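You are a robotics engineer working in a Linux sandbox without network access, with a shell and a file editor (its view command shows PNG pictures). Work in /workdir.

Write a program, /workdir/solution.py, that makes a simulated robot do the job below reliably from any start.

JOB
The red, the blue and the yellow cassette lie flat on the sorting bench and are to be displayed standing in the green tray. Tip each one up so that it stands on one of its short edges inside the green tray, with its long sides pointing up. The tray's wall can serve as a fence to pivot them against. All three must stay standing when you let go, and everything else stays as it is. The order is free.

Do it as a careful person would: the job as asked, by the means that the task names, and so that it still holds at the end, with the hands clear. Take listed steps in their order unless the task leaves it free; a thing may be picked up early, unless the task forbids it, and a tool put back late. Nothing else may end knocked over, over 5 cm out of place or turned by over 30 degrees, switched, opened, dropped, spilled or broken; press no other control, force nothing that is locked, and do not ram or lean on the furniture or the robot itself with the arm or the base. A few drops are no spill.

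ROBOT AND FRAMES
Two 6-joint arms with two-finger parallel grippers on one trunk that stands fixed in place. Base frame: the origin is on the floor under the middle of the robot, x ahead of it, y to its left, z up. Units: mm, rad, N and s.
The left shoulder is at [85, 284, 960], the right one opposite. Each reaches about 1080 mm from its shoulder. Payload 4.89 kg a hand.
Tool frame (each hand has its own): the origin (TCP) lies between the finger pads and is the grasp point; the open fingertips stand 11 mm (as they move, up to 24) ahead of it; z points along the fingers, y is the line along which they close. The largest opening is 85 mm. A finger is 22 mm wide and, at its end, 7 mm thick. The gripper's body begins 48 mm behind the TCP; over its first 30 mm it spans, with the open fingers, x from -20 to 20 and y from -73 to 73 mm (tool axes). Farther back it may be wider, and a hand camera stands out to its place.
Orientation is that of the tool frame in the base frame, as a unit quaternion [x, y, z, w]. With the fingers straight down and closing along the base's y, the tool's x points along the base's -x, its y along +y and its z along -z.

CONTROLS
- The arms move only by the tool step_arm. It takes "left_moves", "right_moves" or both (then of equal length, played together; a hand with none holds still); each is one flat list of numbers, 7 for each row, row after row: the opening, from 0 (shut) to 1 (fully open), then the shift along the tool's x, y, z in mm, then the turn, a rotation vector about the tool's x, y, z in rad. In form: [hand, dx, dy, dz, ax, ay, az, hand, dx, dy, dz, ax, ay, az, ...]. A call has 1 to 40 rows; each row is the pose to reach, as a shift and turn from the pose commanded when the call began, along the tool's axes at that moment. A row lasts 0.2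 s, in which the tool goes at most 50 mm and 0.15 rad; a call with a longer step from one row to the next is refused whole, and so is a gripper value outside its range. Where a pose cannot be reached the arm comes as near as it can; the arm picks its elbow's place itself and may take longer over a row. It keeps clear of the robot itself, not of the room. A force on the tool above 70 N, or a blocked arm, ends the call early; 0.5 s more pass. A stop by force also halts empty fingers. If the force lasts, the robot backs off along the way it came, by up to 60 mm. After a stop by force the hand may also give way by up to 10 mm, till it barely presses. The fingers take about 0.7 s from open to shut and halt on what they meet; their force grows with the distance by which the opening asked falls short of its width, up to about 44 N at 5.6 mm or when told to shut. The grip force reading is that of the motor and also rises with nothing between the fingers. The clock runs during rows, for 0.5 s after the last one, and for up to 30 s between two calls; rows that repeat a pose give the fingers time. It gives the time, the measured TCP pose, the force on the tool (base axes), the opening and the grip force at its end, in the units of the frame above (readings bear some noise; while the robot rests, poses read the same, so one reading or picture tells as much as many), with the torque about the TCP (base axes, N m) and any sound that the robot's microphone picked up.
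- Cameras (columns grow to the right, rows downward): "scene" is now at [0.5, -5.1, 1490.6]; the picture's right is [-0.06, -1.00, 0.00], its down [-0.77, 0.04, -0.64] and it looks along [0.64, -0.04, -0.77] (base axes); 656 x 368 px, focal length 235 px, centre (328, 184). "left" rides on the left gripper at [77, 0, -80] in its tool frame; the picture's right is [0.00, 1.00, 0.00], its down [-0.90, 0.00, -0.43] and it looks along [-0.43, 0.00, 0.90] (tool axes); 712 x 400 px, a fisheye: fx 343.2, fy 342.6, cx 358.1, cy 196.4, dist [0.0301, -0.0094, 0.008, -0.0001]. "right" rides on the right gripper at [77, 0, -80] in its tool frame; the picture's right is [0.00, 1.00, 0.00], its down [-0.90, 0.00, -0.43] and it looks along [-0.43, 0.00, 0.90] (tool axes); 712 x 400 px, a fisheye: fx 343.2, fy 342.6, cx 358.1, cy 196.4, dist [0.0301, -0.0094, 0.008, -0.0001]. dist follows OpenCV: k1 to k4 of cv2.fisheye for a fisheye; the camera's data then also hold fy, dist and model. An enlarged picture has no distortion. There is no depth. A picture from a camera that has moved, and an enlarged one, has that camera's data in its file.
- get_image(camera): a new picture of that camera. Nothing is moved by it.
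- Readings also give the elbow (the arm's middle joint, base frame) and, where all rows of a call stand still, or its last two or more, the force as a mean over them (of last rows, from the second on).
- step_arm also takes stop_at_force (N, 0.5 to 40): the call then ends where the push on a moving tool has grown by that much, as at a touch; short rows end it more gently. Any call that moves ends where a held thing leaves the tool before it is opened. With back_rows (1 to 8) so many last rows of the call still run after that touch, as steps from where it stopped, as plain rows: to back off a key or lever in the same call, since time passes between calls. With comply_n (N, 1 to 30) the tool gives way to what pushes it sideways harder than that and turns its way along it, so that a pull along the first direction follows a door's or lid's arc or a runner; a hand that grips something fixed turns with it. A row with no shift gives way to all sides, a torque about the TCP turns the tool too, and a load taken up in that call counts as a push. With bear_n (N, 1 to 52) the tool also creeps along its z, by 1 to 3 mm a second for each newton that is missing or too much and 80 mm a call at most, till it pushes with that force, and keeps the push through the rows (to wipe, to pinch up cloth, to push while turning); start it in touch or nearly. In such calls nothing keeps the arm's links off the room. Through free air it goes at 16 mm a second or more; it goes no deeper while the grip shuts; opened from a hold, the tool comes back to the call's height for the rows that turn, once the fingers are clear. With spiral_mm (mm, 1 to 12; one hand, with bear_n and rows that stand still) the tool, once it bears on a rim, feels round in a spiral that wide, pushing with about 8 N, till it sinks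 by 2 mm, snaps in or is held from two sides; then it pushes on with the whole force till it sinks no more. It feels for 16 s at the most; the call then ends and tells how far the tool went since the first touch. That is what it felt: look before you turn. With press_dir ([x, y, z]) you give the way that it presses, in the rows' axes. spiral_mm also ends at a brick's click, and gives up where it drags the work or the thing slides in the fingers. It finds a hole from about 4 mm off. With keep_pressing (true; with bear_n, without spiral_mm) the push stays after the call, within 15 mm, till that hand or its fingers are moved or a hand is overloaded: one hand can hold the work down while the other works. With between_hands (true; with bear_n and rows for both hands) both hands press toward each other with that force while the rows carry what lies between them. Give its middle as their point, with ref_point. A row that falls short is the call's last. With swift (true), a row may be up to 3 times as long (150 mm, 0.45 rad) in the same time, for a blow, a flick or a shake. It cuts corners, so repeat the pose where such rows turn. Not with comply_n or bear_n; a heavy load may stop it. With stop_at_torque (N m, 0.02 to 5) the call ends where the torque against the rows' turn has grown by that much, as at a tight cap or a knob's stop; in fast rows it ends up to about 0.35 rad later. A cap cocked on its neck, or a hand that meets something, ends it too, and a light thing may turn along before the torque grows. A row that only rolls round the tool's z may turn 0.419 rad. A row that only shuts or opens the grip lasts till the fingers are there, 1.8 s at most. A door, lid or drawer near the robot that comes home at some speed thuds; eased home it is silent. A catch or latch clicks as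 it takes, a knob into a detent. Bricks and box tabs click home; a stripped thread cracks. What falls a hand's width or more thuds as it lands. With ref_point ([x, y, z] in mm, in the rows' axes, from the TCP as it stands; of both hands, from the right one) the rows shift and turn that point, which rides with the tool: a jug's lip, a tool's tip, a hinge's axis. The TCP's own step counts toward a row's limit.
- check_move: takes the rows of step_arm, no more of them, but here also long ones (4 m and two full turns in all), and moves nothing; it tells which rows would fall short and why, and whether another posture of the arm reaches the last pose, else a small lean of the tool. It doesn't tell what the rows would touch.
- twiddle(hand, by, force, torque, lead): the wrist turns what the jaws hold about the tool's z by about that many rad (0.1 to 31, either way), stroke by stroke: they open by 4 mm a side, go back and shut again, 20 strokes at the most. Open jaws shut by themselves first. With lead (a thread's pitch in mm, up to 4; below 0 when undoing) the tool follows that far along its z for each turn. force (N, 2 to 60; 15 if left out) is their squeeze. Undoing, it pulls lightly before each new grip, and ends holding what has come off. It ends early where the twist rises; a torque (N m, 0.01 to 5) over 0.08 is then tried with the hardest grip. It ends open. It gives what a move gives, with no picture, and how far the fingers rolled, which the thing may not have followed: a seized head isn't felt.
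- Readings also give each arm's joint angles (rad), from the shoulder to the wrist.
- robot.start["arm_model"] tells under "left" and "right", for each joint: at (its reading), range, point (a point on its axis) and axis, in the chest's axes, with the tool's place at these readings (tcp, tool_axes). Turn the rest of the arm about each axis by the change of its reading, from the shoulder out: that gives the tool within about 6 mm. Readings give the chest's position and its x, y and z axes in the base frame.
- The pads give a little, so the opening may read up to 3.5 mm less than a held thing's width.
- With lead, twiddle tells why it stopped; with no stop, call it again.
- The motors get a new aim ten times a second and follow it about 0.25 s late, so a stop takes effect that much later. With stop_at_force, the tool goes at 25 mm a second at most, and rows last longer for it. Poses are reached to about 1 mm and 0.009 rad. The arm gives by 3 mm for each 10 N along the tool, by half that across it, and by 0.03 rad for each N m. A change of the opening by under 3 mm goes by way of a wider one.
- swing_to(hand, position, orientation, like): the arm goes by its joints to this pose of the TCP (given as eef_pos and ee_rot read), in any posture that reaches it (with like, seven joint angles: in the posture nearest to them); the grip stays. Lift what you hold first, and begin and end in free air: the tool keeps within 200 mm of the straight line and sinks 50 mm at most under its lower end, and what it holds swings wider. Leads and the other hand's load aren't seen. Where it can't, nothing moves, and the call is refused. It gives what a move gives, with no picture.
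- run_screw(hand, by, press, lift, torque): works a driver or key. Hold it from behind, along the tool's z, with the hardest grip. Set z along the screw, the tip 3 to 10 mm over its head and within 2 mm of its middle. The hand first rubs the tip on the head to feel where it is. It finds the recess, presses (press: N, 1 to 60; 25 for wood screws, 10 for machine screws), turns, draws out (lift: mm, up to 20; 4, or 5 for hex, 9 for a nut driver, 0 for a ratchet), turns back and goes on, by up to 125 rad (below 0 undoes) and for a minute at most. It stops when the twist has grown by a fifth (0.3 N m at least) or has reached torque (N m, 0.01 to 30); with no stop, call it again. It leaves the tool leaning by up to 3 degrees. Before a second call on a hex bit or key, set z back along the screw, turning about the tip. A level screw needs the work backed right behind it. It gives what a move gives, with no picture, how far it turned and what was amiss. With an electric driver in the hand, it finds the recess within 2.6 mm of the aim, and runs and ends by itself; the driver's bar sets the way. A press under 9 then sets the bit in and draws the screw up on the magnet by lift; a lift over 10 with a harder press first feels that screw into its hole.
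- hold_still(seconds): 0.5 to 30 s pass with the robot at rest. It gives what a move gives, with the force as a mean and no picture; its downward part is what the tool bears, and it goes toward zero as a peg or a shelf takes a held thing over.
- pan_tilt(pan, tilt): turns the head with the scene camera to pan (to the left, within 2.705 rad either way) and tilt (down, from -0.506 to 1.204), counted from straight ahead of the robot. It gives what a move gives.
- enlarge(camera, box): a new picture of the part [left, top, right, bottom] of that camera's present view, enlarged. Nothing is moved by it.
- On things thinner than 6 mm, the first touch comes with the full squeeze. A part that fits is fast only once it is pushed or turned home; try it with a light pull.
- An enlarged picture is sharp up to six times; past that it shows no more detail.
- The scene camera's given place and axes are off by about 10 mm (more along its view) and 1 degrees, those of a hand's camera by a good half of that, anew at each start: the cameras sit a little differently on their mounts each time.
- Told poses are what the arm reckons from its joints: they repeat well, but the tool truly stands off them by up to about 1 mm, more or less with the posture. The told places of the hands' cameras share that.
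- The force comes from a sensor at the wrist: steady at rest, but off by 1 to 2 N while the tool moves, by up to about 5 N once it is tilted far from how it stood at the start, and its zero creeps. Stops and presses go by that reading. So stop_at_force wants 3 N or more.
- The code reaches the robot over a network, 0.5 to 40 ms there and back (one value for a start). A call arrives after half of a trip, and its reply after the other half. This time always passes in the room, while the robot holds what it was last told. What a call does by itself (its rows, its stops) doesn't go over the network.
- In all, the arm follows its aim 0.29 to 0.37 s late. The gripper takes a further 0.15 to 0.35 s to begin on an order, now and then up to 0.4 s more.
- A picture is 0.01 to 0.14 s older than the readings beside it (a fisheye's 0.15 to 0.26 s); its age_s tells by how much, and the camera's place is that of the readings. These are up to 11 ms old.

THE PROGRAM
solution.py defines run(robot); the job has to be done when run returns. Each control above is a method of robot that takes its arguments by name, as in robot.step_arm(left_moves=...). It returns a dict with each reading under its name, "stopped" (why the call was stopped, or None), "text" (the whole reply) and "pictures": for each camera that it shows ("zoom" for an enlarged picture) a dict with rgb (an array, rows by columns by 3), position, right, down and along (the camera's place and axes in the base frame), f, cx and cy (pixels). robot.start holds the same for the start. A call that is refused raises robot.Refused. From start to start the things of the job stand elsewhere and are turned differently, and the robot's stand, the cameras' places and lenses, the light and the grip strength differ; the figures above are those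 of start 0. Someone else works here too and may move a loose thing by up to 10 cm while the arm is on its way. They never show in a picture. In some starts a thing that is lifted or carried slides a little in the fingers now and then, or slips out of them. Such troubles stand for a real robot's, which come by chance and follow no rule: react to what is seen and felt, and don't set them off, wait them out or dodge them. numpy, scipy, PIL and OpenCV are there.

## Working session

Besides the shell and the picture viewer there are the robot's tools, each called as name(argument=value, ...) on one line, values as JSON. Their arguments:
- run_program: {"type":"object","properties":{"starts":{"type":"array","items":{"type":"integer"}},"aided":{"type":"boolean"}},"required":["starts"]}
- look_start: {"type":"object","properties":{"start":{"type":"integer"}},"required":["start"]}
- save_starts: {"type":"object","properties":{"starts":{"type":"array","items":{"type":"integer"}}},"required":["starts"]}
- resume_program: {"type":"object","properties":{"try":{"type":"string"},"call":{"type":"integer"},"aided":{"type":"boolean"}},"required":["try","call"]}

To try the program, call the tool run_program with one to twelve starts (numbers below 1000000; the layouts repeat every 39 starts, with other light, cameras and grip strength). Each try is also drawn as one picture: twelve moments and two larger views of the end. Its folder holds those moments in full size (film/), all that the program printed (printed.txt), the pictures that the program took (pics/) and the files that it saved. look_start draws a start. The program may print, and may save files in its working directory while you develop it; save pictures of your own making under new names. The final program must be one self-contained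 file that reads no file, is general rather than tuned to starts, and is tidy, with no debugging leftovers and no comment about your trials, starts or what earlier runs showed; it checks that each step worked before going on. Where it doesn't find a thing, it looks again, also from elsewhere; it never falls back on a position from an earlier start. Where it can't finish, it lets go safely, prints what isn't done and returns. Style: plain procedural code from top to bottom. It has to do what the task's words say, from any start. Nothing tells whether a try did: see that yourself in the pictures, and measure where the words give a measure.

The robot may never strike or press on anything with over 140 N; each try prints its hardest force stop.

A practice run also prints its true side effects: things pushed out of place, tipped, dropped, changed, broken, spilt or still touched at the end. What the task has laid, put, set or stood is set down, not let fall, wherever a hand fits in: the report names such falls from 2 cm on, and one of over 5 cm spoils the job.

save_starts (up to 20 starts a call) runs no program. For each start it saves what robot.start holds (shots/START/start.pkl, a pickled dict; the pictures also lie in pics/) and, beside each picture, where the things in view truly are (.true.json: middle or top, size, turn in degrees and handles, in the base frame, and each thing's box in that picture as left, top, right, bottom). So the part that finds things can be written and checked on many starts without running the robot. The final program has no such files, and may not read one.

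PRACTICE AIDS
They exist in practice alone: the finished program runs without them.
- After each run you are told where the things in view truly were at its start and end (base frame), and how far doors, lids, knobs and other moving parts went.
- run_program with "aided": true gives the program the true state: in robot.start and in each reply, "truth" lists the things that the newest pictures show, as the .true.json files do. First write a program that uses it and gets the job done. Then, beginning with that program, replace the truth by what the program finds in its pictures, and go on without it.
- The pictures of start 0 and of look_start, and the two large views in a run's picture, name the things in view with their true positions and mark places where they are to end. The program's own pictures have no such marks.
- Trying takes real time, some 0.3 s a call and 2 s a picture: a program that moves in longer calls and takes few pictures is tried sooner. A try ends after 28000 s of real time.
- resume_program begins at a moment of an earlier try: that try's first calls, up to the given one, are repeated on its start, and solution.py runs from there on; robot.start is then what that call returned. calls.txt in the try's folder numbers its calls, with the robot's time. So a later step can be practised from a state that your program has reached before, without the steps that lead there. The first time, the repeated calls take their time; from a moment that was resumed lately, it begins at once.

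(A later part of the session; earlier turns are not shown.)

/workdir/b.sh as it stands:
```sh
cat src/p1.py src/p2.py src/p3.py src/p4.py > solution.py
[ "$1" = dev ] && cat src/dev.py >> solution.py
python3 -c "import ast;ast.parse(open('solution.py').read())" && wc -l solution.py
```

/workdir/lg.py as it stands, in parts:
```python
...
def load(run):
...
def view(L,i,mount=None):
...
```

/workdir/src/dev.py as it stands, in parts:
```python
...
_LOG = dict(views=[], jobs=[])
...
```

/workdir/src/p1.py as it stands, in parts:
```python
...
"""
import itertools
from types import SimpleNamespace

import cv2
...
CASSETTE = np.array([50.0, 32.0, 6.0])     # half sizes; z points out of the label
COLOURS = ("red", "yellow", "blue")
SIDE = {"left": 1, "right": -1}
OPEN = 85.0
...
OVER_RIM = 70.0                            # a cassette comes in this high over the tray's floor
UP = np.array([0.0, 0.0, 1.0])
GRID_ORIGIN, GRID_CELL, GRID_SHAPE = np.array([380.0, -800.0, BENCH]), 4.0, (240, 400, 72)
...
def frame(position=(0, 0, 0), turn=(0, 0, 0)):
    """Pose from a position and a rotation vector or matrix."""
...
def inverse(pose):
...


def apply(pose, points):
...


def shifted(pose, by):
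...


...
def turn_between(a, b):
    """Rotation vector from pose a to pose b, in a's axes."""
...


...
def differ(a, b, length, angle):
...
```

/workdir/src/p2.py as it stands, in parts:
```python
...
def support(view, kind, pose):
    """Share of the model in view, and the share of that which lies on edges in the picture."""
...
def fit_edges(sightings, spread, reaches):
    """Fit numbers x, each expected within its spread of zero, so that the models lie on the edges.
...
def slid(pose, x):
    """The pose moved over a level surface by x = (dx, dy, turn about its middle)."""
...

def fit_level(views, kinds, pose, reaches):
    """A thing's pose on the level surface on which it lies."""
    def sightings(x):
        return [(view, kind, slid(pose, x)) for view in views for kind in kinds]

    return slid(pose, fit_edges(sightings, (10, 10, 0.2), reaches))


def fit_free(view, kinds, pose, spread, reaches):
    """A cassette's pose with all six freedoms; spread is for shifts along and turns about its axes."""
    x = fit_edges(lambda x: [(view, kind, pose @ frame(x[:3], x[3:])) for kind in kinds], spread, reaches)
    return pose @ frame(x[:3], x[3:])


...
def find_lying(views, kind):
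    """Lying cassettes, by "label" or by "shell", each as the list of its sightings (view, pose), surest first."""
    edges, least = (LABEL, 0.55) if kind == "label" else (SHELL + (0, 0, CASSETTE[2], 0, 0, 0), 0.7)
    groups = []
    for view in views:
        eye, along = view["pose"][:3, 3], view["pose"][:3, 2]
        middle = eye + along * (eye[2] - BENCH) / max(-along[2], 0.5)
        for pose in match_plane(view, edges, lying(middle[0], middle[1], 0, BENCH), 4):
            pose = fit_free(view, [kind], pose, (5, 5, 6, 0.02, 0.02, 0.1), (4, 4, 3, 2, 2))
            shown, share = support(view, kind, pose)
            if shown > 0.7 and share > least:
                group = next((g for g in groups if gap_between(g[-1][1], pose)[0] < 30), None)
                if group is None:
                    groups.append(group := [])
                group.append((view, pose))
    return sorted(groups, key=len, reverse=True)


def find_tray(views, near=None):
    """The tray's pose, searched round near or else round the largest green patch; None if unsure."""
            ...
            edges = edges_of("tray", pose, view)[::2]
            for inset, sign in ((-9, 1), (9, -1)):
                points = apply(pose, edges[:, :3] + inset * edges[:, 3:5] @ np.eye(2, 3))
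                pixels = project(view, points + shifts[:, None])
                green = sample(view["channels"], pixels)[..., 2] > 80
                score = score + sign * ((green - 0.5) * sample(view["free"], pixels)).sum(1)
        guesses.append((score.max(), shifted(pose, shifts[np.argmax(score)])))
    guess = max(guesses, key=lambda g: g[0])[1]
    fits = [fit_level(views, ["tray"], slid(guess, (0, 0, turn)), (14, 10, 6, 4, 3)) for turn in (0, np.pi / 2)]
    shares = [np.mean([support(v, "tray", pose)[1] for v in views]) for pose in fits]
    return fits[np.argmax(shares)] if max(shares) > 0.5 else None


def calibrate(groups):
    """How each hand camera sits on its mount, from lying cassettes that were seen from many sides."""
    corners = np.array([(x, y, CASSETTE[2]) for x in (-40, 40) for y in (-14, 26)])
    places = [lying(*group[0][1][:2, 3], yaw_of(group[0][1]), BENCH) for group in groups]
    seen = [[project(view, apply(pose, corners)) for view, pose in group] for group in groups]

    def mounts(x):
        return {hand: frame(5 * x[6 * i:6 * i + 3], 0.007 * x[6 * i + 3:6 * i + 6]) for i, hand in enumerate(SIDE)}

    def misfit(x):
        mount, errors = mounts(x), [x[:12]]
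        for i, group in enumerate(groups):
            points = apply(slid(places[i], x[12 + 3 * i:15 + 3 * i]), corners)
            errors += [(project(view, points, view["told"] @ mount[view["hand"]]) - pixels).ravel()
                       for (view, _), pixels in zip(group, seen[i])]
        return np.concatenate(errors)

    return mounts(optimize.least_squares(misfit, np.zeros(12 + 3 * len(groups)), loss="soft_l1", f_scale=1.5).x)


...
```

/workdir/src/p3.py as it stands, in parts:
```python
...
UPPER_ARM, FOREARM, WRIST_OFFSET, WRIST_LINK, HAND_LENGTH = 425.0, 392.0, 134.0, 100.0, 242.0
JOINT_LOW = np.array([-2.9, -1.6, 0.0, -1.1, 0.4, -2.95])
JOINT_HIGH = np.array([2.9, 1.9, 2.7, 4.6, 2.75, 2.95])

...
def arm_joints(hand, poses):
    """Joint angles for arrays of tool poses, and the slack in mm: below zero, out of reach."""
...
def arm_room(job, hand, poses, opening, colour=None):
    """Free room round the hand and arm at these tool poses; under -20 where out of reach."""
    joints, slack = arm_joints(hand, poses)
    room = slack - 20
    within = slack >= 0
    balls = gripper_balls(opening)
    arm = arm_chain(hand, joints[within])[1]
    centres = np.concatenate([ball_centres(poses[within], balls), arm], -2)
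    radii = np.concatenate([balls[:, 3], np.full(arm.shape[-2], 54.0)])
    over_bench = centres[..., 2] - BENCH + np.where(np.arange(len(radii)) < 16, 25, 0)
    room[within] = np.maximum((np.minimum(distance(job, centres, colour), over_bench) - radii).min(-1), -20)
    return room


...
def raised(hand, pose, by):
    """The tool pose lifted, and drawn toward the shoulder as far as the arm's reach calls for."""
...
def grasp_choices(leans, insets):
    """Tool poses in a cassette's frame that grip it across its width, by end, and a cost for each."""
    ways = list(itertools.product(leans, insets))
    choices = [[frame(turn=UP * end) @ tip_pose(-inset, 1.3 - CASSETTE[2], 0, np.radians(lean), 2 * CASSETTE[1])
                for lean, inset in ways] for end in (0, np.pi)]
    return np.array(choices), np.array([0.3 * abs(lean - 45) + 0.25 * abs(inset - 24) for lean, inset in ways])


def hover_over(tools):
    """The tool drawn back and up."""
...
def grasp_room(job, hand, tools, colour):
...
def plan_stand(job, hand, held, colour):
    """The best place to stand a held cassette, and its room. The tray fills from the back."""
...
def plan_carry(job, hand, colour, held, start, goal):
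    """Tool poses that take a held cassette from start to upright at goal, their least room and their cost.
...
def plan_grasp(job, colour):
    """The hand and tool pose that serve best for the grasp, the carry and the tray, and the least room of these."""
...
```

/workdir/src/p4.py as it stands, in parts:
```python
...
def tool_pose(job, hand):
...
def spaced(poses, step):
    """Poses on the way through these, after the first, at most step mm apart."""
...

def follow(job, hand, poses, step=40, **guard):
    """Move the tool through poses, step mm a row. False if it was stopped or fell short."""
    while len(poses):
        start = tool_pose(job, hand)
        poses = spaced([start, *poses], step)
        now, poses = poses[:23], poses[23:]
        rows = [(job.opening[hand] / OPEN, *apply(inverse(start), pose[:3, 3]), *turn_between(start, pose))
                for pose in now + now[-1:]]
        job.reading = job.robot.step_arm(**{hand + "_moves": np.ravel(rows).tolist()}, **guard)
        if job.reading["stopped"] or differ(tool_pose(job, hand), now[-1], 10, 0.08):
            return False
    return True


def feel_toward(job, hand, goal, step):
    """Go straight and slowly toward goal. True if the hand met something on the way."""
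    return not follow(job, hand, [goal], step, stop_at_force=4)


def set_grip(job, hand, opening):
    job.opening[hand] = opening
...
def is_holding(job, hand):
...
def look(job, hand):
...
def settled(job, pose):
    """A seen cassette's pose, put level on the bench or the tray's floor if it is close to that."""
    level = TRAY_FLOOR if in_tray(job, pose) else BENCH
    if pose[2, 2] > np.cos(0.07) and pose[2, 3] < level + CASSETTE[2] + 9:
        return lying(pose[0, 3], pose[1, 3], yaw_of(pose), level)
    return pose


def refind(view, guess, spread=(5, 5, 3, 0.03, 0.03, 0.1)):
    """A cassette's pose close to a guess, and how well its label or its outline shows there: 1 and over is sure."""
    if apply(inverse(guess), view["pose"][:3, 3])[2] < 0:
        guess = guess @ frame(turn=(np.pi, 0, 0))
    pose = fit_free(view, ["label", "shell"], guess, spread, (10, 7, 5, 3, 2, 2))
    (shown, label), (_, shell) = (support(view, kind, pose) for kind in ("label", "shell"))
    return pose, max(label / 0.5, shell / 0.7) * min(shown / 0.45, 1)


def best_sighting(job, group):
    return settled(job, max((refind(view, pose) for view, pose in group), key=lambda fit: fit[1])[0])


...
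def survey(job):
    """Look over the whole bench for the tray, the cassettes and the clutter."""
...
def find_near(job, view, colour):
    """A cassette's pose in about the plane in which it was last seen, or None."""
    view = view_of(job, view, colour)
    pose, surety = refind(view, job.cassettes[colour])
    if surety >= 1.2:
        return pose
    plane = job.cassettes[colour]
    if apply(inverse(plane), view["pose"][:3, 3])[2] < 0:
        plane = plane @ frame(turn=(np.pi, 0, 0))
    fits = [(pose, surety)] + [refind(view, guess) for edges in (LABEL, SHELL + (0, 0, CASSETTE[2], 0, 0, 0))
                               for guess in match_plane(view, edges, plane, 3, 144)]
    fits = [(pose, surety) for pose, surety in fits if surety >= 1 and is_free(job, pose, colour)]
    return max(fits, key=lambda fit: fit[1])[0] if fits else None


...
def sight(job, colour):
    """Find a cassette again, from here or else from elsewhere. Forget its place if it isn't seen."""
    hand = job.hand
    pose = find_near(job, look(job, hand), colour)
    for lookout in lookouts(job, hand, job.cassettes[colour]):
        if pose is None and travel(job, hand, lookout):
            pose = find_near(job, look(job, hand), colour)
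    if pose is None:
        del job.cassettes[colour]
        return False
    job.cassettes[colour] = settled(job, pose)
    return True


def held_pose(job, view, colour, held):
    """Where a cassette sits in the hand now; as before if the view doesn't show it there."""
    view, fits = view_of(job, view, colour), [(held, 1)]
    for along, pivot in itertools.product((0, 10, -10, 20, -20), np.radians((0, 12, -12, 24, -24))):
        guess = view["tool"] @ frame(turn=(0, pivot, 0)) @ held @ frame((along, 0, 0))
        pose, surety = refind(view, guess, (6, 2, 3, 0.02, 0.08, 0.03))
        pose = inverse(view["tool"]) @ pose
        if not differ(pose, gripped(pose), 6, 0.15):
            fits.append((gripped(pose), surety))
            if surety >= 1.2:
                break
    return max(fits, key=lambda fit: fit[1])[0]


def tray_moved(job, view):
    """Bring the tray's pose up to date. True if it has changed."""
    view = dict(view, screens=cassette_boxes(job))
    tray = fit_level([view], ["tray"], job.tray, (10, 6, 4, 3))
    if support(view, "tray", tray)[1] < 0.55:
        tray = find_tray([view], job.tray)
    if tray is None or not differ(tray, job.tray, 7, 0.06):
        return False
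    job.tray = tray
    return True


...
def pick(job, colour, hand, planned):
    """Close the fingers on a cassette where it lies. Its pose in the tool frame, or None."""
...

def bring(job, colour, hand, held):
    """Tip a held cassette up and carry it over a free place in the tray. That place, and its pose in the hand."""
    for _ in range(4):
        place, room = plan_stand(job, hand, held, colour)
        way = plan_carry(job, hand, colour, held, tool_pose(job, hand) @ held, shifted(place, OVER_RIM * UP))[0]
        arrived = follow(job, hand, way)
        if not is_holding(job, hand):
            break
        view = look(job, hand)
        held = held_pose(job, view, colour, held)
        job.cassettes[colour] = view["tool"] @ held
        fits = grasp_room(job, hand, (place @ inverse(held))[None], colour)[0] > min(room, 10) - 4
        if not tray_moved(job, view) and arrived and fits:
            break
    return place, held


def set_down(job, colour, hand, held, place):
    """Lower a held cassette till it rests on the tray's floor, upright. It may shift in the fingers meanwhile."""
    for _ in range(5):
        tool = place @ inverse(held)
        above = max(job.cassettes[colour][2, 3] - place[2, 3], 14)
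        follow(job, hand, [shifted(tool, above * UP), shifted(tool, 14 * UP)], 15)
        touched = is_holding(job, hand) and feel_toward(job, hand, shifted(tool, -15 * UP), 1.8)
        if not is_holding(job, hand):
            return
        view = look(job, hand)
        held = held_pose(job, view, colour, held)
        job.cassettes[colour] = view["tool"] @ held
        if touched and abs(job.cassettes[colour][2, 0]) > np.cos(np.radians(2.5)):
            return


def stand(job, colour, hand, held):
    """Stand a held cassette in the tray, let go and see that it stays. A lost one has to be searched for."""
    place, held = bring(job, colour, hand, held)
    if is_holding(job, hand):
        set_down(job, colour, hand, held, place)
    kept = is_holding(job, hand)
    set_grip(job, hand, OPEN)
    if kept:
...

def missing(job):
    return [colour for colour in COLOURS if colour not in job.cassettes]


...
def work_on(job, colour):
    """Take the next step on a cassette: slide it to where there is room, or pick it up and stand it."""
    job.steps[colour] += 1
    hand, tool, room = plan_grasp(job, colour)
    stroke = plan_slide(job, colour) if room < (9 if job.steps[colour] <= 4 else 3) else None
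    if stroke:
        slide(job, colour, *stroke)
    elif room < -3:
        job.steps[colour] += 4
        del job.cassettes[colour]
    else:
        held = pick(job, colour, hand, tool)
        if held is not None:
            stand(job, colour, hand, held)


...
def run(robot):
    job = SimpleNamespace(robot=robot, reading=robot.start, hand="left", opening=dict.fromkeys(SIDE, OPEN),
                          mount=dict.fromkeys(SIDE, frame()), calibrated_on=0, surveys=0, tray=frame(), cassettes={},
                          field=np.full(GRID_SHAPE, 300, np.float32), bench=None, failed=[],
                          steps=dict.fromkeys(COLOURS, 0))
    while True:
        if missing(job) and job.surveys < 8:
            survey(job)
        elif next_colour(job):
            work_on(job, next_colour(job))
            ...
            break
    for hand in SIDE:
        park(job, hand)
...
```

View /workdir/v/a.png

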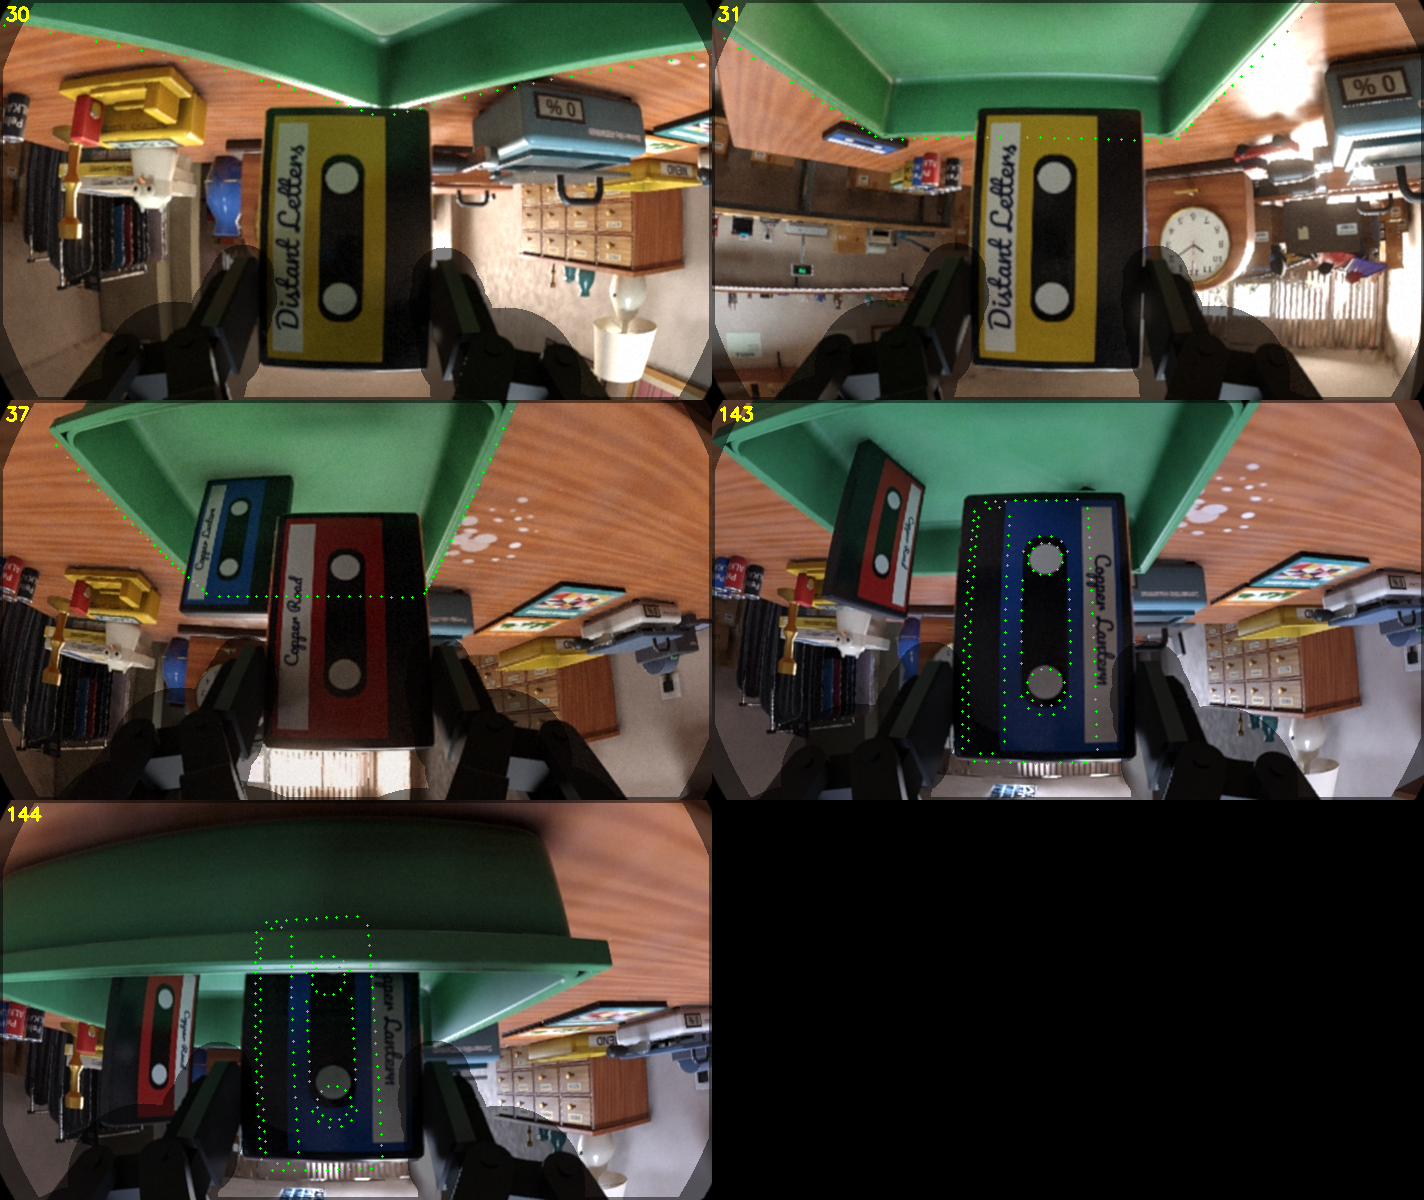

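```bash
cd /workdir; cat > t20.py <<'E'
from lg import *
# tray z bias in in-hand views
for run in ['015_start%d'%i for i in (1,3,4,5,8,20,21)]:
    L=load(run); job=L['job']; out=[]
    for i,vv in enumerate(L['views'][:42]):
        if 60<vv['opening']<66 and vv['tool'][2,3]>930:
            v=view(L,i)
            v['screens']=[(vv['tool']@frame((12,0,28),(0,-.6,0)),CASSETTE+5)]
            x=fit_edges(lambda x:[(v,'tray',shifted(slid(job.tray,x),x[3]*UP))],(10,10,.2,4),(10,6,4,3))
            out.append(f"{x[0]:.0f},{x[1]:.0f},{np.degrees(x[2]):.0f}d z{x[3]:.1f} s{support(v,'tray',shifted(slid(job.tray,x),x[3]*UP))[1]:.2f}")
    print(run,' | '.join(out[:5]))
E
python3 t20.py; grep -n "survey from" runs/015_start6/log.txt runs/015_start1/log.txt; python3 - <<'E'
import pickle
L=pickle.load(open('/workdir/runs/015_start1/log.pkl','rb'))
last=None
for i,v in enumerate(L['views']):
    t=[(t['centre'],t['yaw'],t['tilt']) for t in v['truth'] or [] if t['name'] in('cassette','tray')]
    if len(t)==4 and t!=last and i>40: print(i,t); last=t
E
```

```text
015_start1 -3,-1,1d z-1.7 s0.82 | -0,-1,1d z-2.9 s0.87 | -1,-0,1d z-2.2 s0.89 | 2,-2,0d z-4.6 s0.75 | 3,-3,0d z-4.7 s0.81
015_start3 1,1,-1d z0.6 s0.67 | -10,-0,-0d z-0.4 s0.81
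015_start4 -2,-0,0d z-1.2 s0.96 | -1,-0,-0d z-0.4 s0.94 | -0,1,-0d z-1.7 s0.78 | -0,1,-0d z-1.7 s0.95
015_start5 1,3,-0d z2.1 s0.93 | -3,5,-0d z1.4 s0.83 | 4,-1,-0d z-2.4 s0.84
015_start8 -1,-1,0d z-0.6 s1.00 | -0,-1,0d z-0.8 s0.85 | 0,2,0d z0.4 s0.74
015_start20 -0,1,-0d z0.2 s0.87 | -1,0,-0d z-0.5 s0.78 | 0,0,-0d z1.3 s0.76
015_start21 -2,1,0d z-1.4 s0.94 | -4,1,-0d z-0.9 s0.82 | 0,-1,-0d z-0.6 s0.84
runs/015_start6/log.txt:1:[0] survey from view 0
runs/015_start6/log.txt:47:[96] survey from view 36
runs/015_start6/log.txt:66:[162] survey from view 68
runs/015_start6/log.txt:73:[220] survey from view 96
runs/015_start6/log.txt:80:[278] survey from view 124
runs/015_start6/log.txt:87:[336] survey from view 152
runs/015_start6/log.txt:106:[402] survey from view 184
runs/015_start6/log.txt:125:[468] survey from view 216
runs/015_start1/log.txt:1:[0] survey from view 0
runs/015_start1/log.txt:82:[109] survey from view 42
runs/015_start1/log.txt:127:[148] survey from view 54
runs/015_start1/log.txt:131:[203] survey from view 80
runs/015_start1/log.txt:153:[276] survey from view 110
runs/015_start1/log.txt:162:[333] survey from view 138
runs/015_start1/log.txt:169:[389] survey from view 165
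runs/015_start1/log.txt:184:[453] survey from view 195
41 [([654.0, 268.0, 806.0], 166.0, 0), ([789.0, -98.0, 810.0], -163.0, 0), ([928.0, -121.0, 839.0], 133.0, 38), ([827.0, -116.0, 825.0], -137.0, 0)]
42 [([654.0, 268.0, 806.0], 166.0, 0), ([851.0, -99.0, 810.0], -138.0, 0), ([948.0, -46.0, 810.0], 133.0, 0), ([914.0, -111.0, 825.0], -136.0, 0)]
51 [([654.0, 268.0, 806.0], 166.0, 0), ([851.0, -99.0, 810.0], -138.0, 0), ([949.0, -93.0, 810.0], 95.0, 0), ([914.0, -111.0, 825.0], -136.0, 0)]
53 [([654.0, 268.0, 806.0], 166.0, 0), ([851.0, -99.0, 810.0], -138.0, 0), ([953.0, -113.0, 810.0], 44.0, 0), ([914.0, -111.0, 825.0], -136.0, 0)]
66 [([654.0, 268.0, 806.0], 166.0, 0), ([851.0, -99.0, 810.0], -138.0, 0), ([953.0, -113.0, 810.0], 44.0, 0), ([1265.0, 660.0, 825.0], -90.0, 0)]
69 [([654.0, 268.0, 806.0], 166.0, 0), ([851.0, -99.0, 810.0], -138.0, 0), ([953.0, -113.0, 810.0], 44.0, 0), ([914.0, -111.0, 825.0], -136.0, 0)]
92 [([654.0, 268.0, 806.0], 166.0, 0), ([851.0, -99.0, 810.0], -138.0, 0), ([953.0, -113.0, 810.0], 44.0, 0), ([1265.0, 660.0, 825.0], -90.0, 0)]
95 [([654.0, 268.0, 806.0], 166.0, 0), ([851.0, -99.0, 810.0], -138.0, 0), ([953.0, -113.0, 810.0], 44.0, 0), ([914.0, -111.0, 825.0], -136.0, 0)]
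107 [([916.0, -36.0, 921.0], 158.0, 89), ([851.0, -99.0, 810.0], -138.0, 0), ([953.0, -113.0, 810.0], 44.0, 0), ([914.0, -111.0, 825.0], -136.0, 0)]
108 [([918.0, -36.0, 854.0], -178.0, 88), ([851.0, -99.0, 810.0], -138.0, 0), ([953.0, -113.0, 810.0], 44.0, 0), ([914.0, -111.0, 825.0], -136.0, 0)]
109 [([916.0, -36.0, 854.0], -9.0, 90), ([851.0, -99.0, 810.0], -138.0, 0), ([953.0, -113.0, 810.0], 44.0, 0), ([914.0, -111.0, 825.0], -136.0, 0)]
122 [([916.0, -36.0, 854.0], -9.0, 90), ([851.0, -99.0, 810.0], -138.0, 0), ([953.0, -113.0, 810.0], 44.0, 0), ([1265.0, 660.0, 825.0], -90.0, 0)]
125 [([916.0, -36.0, 854.0], -9.0, 90), ([851.0, -99.0, 810.0], -138.0, 0), ([953.0, -113.0, 810.0], 44.0, 0), ([914.0, -111.0, 825.0], -136.0, 0)]
150 [([916.0, -36.0, 854.0], -9.0, 90), ([851.0, -99.0, 810.0], -138.0, 0), ([953.0, -113.0, 810.0], 44.0, 0), ([1265.0, 660.0, 825.0], -90.0, 0)]
153 [([916.0, -36.0, 854.0], -9.0, 90), ([851.0, -99.0, 810.0], -138.0, 0), ([953.0, -113.0, 810.0], 44.0, 0), ([914.0, -111.0, 825.0], -136.0, 0)]
177 [([916.0, -36.0, 854.0], -9.0, 90), ([851.0, -99.0, 810.0], -138.0, 0), ([953.0, -113.0, 810.0], 44.0, 0), ([1265.0, 660.0, 825.0], -90.0, 0)]
180 [([916.0, -36.0, 854.0], -9.0, 90), ([851.0, -99.0, 810.0], -138.0, 0), ([953.0, -113.0, 810.0], 44.0, 0), ([914.0, -111.0, 825.0], -136.0, 0)]
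191 [([896.0, -48.0, 837.0], -15.0, 152), ([850.0, -100.0, 810.0], -138.0, 0), ([954.0, -114.0, 810.0], 44.0, 0), ([914.0, -111.0, 825.0], -136.0, 0)]
192 [([896.0, -49.0, 837.0], -15.0, 152), ([850.0, -100.0, 810.0], -138.0, 0), ([954.0, -114.0, 810.0], 44.0, 0), ([914.0, -111.0, 825.0], -136.0, 0)]
207 [([896.0, -49.0, 837.0], -15.0, 152), ([850.0, -100.0, 810.0], -138.0, 0), ([954.0, -114.0, 810.0], 44.0, 0), ([1265.0, 660.0, 825.0], -90.0, 0)]
210 [([896.0, -49.0, 837.0], -15.0, 152), ([850.0, -100.0, 810.0], -138.0, 0), ([954.0, -114.0, 810.0], 44.0, 0), ([914.0, -111.0, 825.0], -136.0, 0)]
223 [([894.0, -42.0, 838.0], -14.0, 151), ([840.0, -92.0, 810.0], -136.0, 0), ([936.0, -116.0, 810.0], 18.0, 0), ([913.0, -110.0, 825.0], -136.0, 0)]
225 [([884.0, -24.0, 843.0], -46.0, 136), ([836.0, -93.0, 810.0], -136.0, 0), ([927.0, -100.0, 810.0], 59.0, 0), ([911.0, -109.0, 825.0], -136.0, 0)]
```

```bash
cd /workdir; python3 - <<'E'
def sub(p,a,b,n=1):
    assert p.count(a)>=1,a
    return p.replace(a,b)
def cut(p,a,b,new):
    i=p.index(a); j=p.index(b,i); return p[:i]+new+p[j:]
p=open('src/p2.py').read()
p=cut(p,"def fit_level","def fit_free",'''def fit_tray(views, pose, reaches):
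    """The tray's pose on the bench, and the share of its rim that shows there. The rim may seem a little off in height."""
    def sightings(x):
        return [(view, "tray", shifted(slid(pose, x), x[3] * UP)) for view in views]

    x = fit_edges(sightings, (10, 10, 0.2, 3), reaches)
    return slid(pose, x), np.mean([support(*sighting)[1] for sighting in sightings(x)])


''')
p=cut(p,"    fits = [fit_level(views","def calibrate",'''    pose, share = max((fit_tray(views, slid(guess, (0, 0, turn)), (14, 10, 6, 4, 3)) for turn in (0, np.pi / 2)),
                      key=lambda fit: fit[1])
    return pose if share > 0.5 else None


''')
p=sub(p,'''def fit_free(view, kinds, pose, spread, reaches):''','''def fit_free(views, kinds, pose, spread, reaches):''')
p=sub(p,'''    x = fit_edges(lambda x: [(view, kind, pose @ frame(x[:3], x[3:])) for kind in kinds], spread, reaches)''','''    x = fit_edges(lambda x: itertools.product(views, kinds, [pose @ frame(x[:3], x[3:])]), spread, reaches)''')
p=sub(p,"pose = fit_free(view, [kind]","pose = fit_free([view], [kind]")
open('src/p2.py','w').write(p)

p=open('src/p3.py').read()
p=sub(p,"-1.1, 0.4, -2.95]","-1.1, 0.5, -2.95]")
p=sub(p,"4.6, 2.75, 2.95]","4.6, 2.52, 2.95]")
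p=sub(p,'''    room = slack - 20
    within = slack >= 0
''','''    for posture in job.blocked[hand]:
        slack = np.minimum(slack, 100 * (abs(joints - posture).max(-1) - 0.1))
    room = slack - 20
    within = slack >= 0
''')
p=sub(p,"0.3 * abs(lean - 45)","0.4 * abs(lean - 45)")
open('src/p3.py','w').write(p)

p=open('src/p4.py').read()
p=cut(p,"def follow","def feel_toward",'''def follow(job, hand, poses, step=40, **guard):
    """Move the tool through poses, step mm a row. False if it was stopped or the arm can't go that way."""
    while len(poses):
        start = tool_pose(job, hand)
        poses = spaced([start, *poses], step)
        now, poses = poses[:23], poses[23:]
        rows = [(job.opening[hand] / OPEN, *apply(inverse(start), pose[:3, 3]), *turn_between(start, pose))
                for pose in now + now[-1:]]
        moves = {hand + "_moves": np.ravel(rows).tolist()}
        short = re.search(r"fall short: row (\\d+)", job.robot.check_move(**moves)["text"])
        if short:
            job.blocked[hand].append(arm_joints(hand, now[min(int(short[1]), len(now)) - 1])[0])
            return False
        job.reading = job.robot.step_arm(**moves, **guard)
        if job.reading["stopped"] or differ(tool_pose(job, hand), now[-1], 10, 0.08):
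            return False
    return True


''')
p=cut(p,"def refind","def best_sighting",'''def facing(view, pose):
    """The half turn, if any, that brings a cassette's z to the side of the camera."""
    return frame(turn=(np.pi * (apply(inverse(pose), view["pose"][:3, 3])[2] < 0), 0, 0))


def refind(view, guess, spread=(5, 5, 3, 0.03, 0.03, 0.1), in_view=0.45):
    """A cassette's pose close to a guess, and how well its label or its outline shows there: 1 and over is sure.

    The label may be either way round, and the share in_view of the cassette has to be in view.
    """
    fits = []
    for turn in (0, np.pi):
        flip = facing(view, guess) @ frame(turn=turn * UP)
        pose = fit_free([view], ["label", "shell"], guess @ flip, spread, (10, 7, 5, 3, 2, 2))
        (shown, label), (_, shell) = (support(view, kind, pose) for kind in ("label", "shell"))
        fits.append((pose @ flip, max(label / 0.5, shell / 0.7) * (shown > in_view)))
        if label > 0.55:
            return fits[-1]
    return max(fits, key=lambda fit: fit[1])


''')
p=sub(p,"if pose[2, 2] > np.cos(0.07)","if abs(pose[2, 2]) > np.cos(0.07)")
p=sub(p,'''    plane = job.cassettes[colour]
    if apply(inverse(plane), view["pose"][:3, 3])[2] < 0:
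        plane = plane @ frame(turn=(np.pi, 0, 0))
''','''    plane = job.cassettes[colour] @ facing(view, job.cassettes[colour])
''')
p=sub(p,"refind(view, guess, (6, 2, 3, 0.02, 0.08, 0.03))","refind(view, guess, (6, 2, 3, 0.02, 0.08, 0.03), 0.7)")
p=cut(p,"    tray = fit_level([view]","    if tray is None or not differ",'''    tray, share = fit_tray([view], job.tray, (10, 6, 4, 3))
    if share < 0.55:
        tray = find_tray([view], job.tray)
''')
p=sub(p,"differ(tray, job.tray, 7, 0.06)","differ(tray, job.tray, 11, 0.08)")
p=cut(p,"def bring","def missing",'''def bring(job, colour, hand, held):
    """Tip a held cassette up and carry it over a free place in the tray. That place or None, and its pose in the hand."""
    for _ in range(6):
        place, room = plan_stand(job, hand, held, colour)
        way = plan_carry(job, hand, colour, held, tool_pose(job, hand) @ held, shifted(place, OVER_RIM * UP))[0]
        arrived = follow(job, hand, way)
        if not is_holding(job, hand):
            break
        view = look(job, hand)
        held = held_pose(job, view, colour, held)
        job.cassettes[colour] = view["tool"] @ held
        fits = grasp_room(job, hand, (place @ inverse(held))[None], colour)[0] > min(room, 10) - 4
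        if not tray_moved(job, view) and arrived and fits:
            return place, held
    return None, held


def set_down(job, colour, hand, held, place):
    """Lower a held cassette till it rests on the tray's floor, upright; it may shift in the fingers meanwhile."""
    for _ in range(5):
        tool = place @ inverse(held)
        above = max(job.cassettes[colour][2, 3] - place[2, 3], 14)
        follow(job, hand, [shifted(tool, above * UP), shifted(tool, 14 * UP)], 15)
        touched = is_holding(job, hand) and feel_toward(job, hand, shifted(tool, -15 * UP), 1.8)
        if not is_holding(job, hand):
            break
        view = look(job, hand)
        held = held_pose(job, view, colour, held)
        job.cassettes[colour] = view["tool"] @ held
        if touched and abs(job.cassettes[colour][2, 0]) > np.cos(np.radians(2.5)):
            return True
    return False


def stand(job, colour, hand, held):
    """Stand a held cassette in the tray, let go and see that it stays. Failing that, put it down where it is."""
    place, held = bring(job, colour, hand, held)
    if (place is None or not set_down(job, colour, hand, held, place)) and is_holding(job, hand):
        feel_toward(job, hand, shifted(tool_pose(job, hand), -200 * UP), 3)
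        job.cassettes[colour] = tool_pose(job, hand) @ held
    kept = is_holding(job, hand)
    set_grip(job, hand, OPEN)
    if kept:
        follow(job, hand, [hover_over(tool_pose(job, hand))], 8)
        sight(job, colour)
    else:
        job.cassettes[colour] = tool_pose(job, hand) @ held
        forget(job, colour)


def forget(job, colour):
    """Mark a cassette as one to search for."""
    job.last_seen[colour] = job.cassettes.pop(colour)


''')
p=sub(p,'''    if pose is None:
        del job.cassettes[colour]''','''    if pose is None:
        forget(job, colour)''')
p=sub(p,'''        job.steps[colour] += 4
        del job.cassettes[colour]''','''        job.steps[colour] += 4
        forget(job, colour)''')
p=sub(p,"bench=None, failed=[],","bench=None, failed=[], last_seen={},\n                          blocked={hand: [] for hand in SIDE},")
open('src/p4.py','w').write(p)
p=open('src/p1.py').read()
p=sub(p,"import itertools\n","import itertools\nimport re\n")
open('src/p1.py','w').write(p)
E
cat > x6.py <<'E'

# ---- practice: open the fingers at a random moment of each carry, to collect fallen cassettes
def _run(robot):
    job = SimpleNamespace(robot=robot, reading=robot.start, hand="left", opening=dict.fromkeys(SIDE, OPEN),
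                          mount=dict.fromkeys(SIDE, frame()), calibrated_on=0, surveys=0, tray=frame(), cassettes={},
                          field=np.full(GRID_SHAPE, 300, np.float32), bench=None, failed=[], last_seen={}, blocked={hand: [] for hand in SIDE},
                          steps=dict.fromkeys(COLOURS, 0))
    rng=np.random.default_rng(int(robot.start['left_eef_pos'][0]*10))
    survey(job)
    for colour in ('yellow','blue','red'):
        hand,tool,room=plan_grasp(job,colour)
        if room<9: continue
        held=pick(job,colour,hand,tool)
        if held is None: continue
        place,_=plan_stand(job,hand,held,colour)
        way=spaced([tool_pose(job,hand),*plan_carry(job,hand,colour,held,tool_pose(job,hand)@held,shifted(place,OVER_RIM*UP))[0]],40)
        k=min(len(way),int(len(way)*rng.uniform(0.55,1.12)))
        follow(job,hand,way[:max(k-4,1)])
        start=tool_pose(job,hand)
        now=spaced([start,*way[max(k-4,1):k+2],way[min(k+1,len(way)-1)]],40)
        rows=[(0.85 if i>=2 else 0, *apply(inverse(start), p[:3, 3]), *turn_between(start, p)) for i,p in enumerate(now+now[-1:]*4)]
        job.reading=robot.step_arm(**{hand+'_moves':np.ravel(rows).tolist()})
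        set_grip(job,hand,OPEN)
        job.cassettes[colour]=tool_pose(job,hand)@held
        forget(job,colour)
        follow(job,hand,[raised(hand,tool_pose(job,hand),80)])
    survey(job)
    T={}
    for v in _LOG['views'][-26:]:
        for t in v['truth'] or []:
            if t['name']=='cassette': T[tuple(t['centre'])]=(t['centre'],t['tilt'])
    print(list(T.values()))
E
sh b.sh dev; cat x6.py >> solution.py
```

```text
1295 solution.py
```

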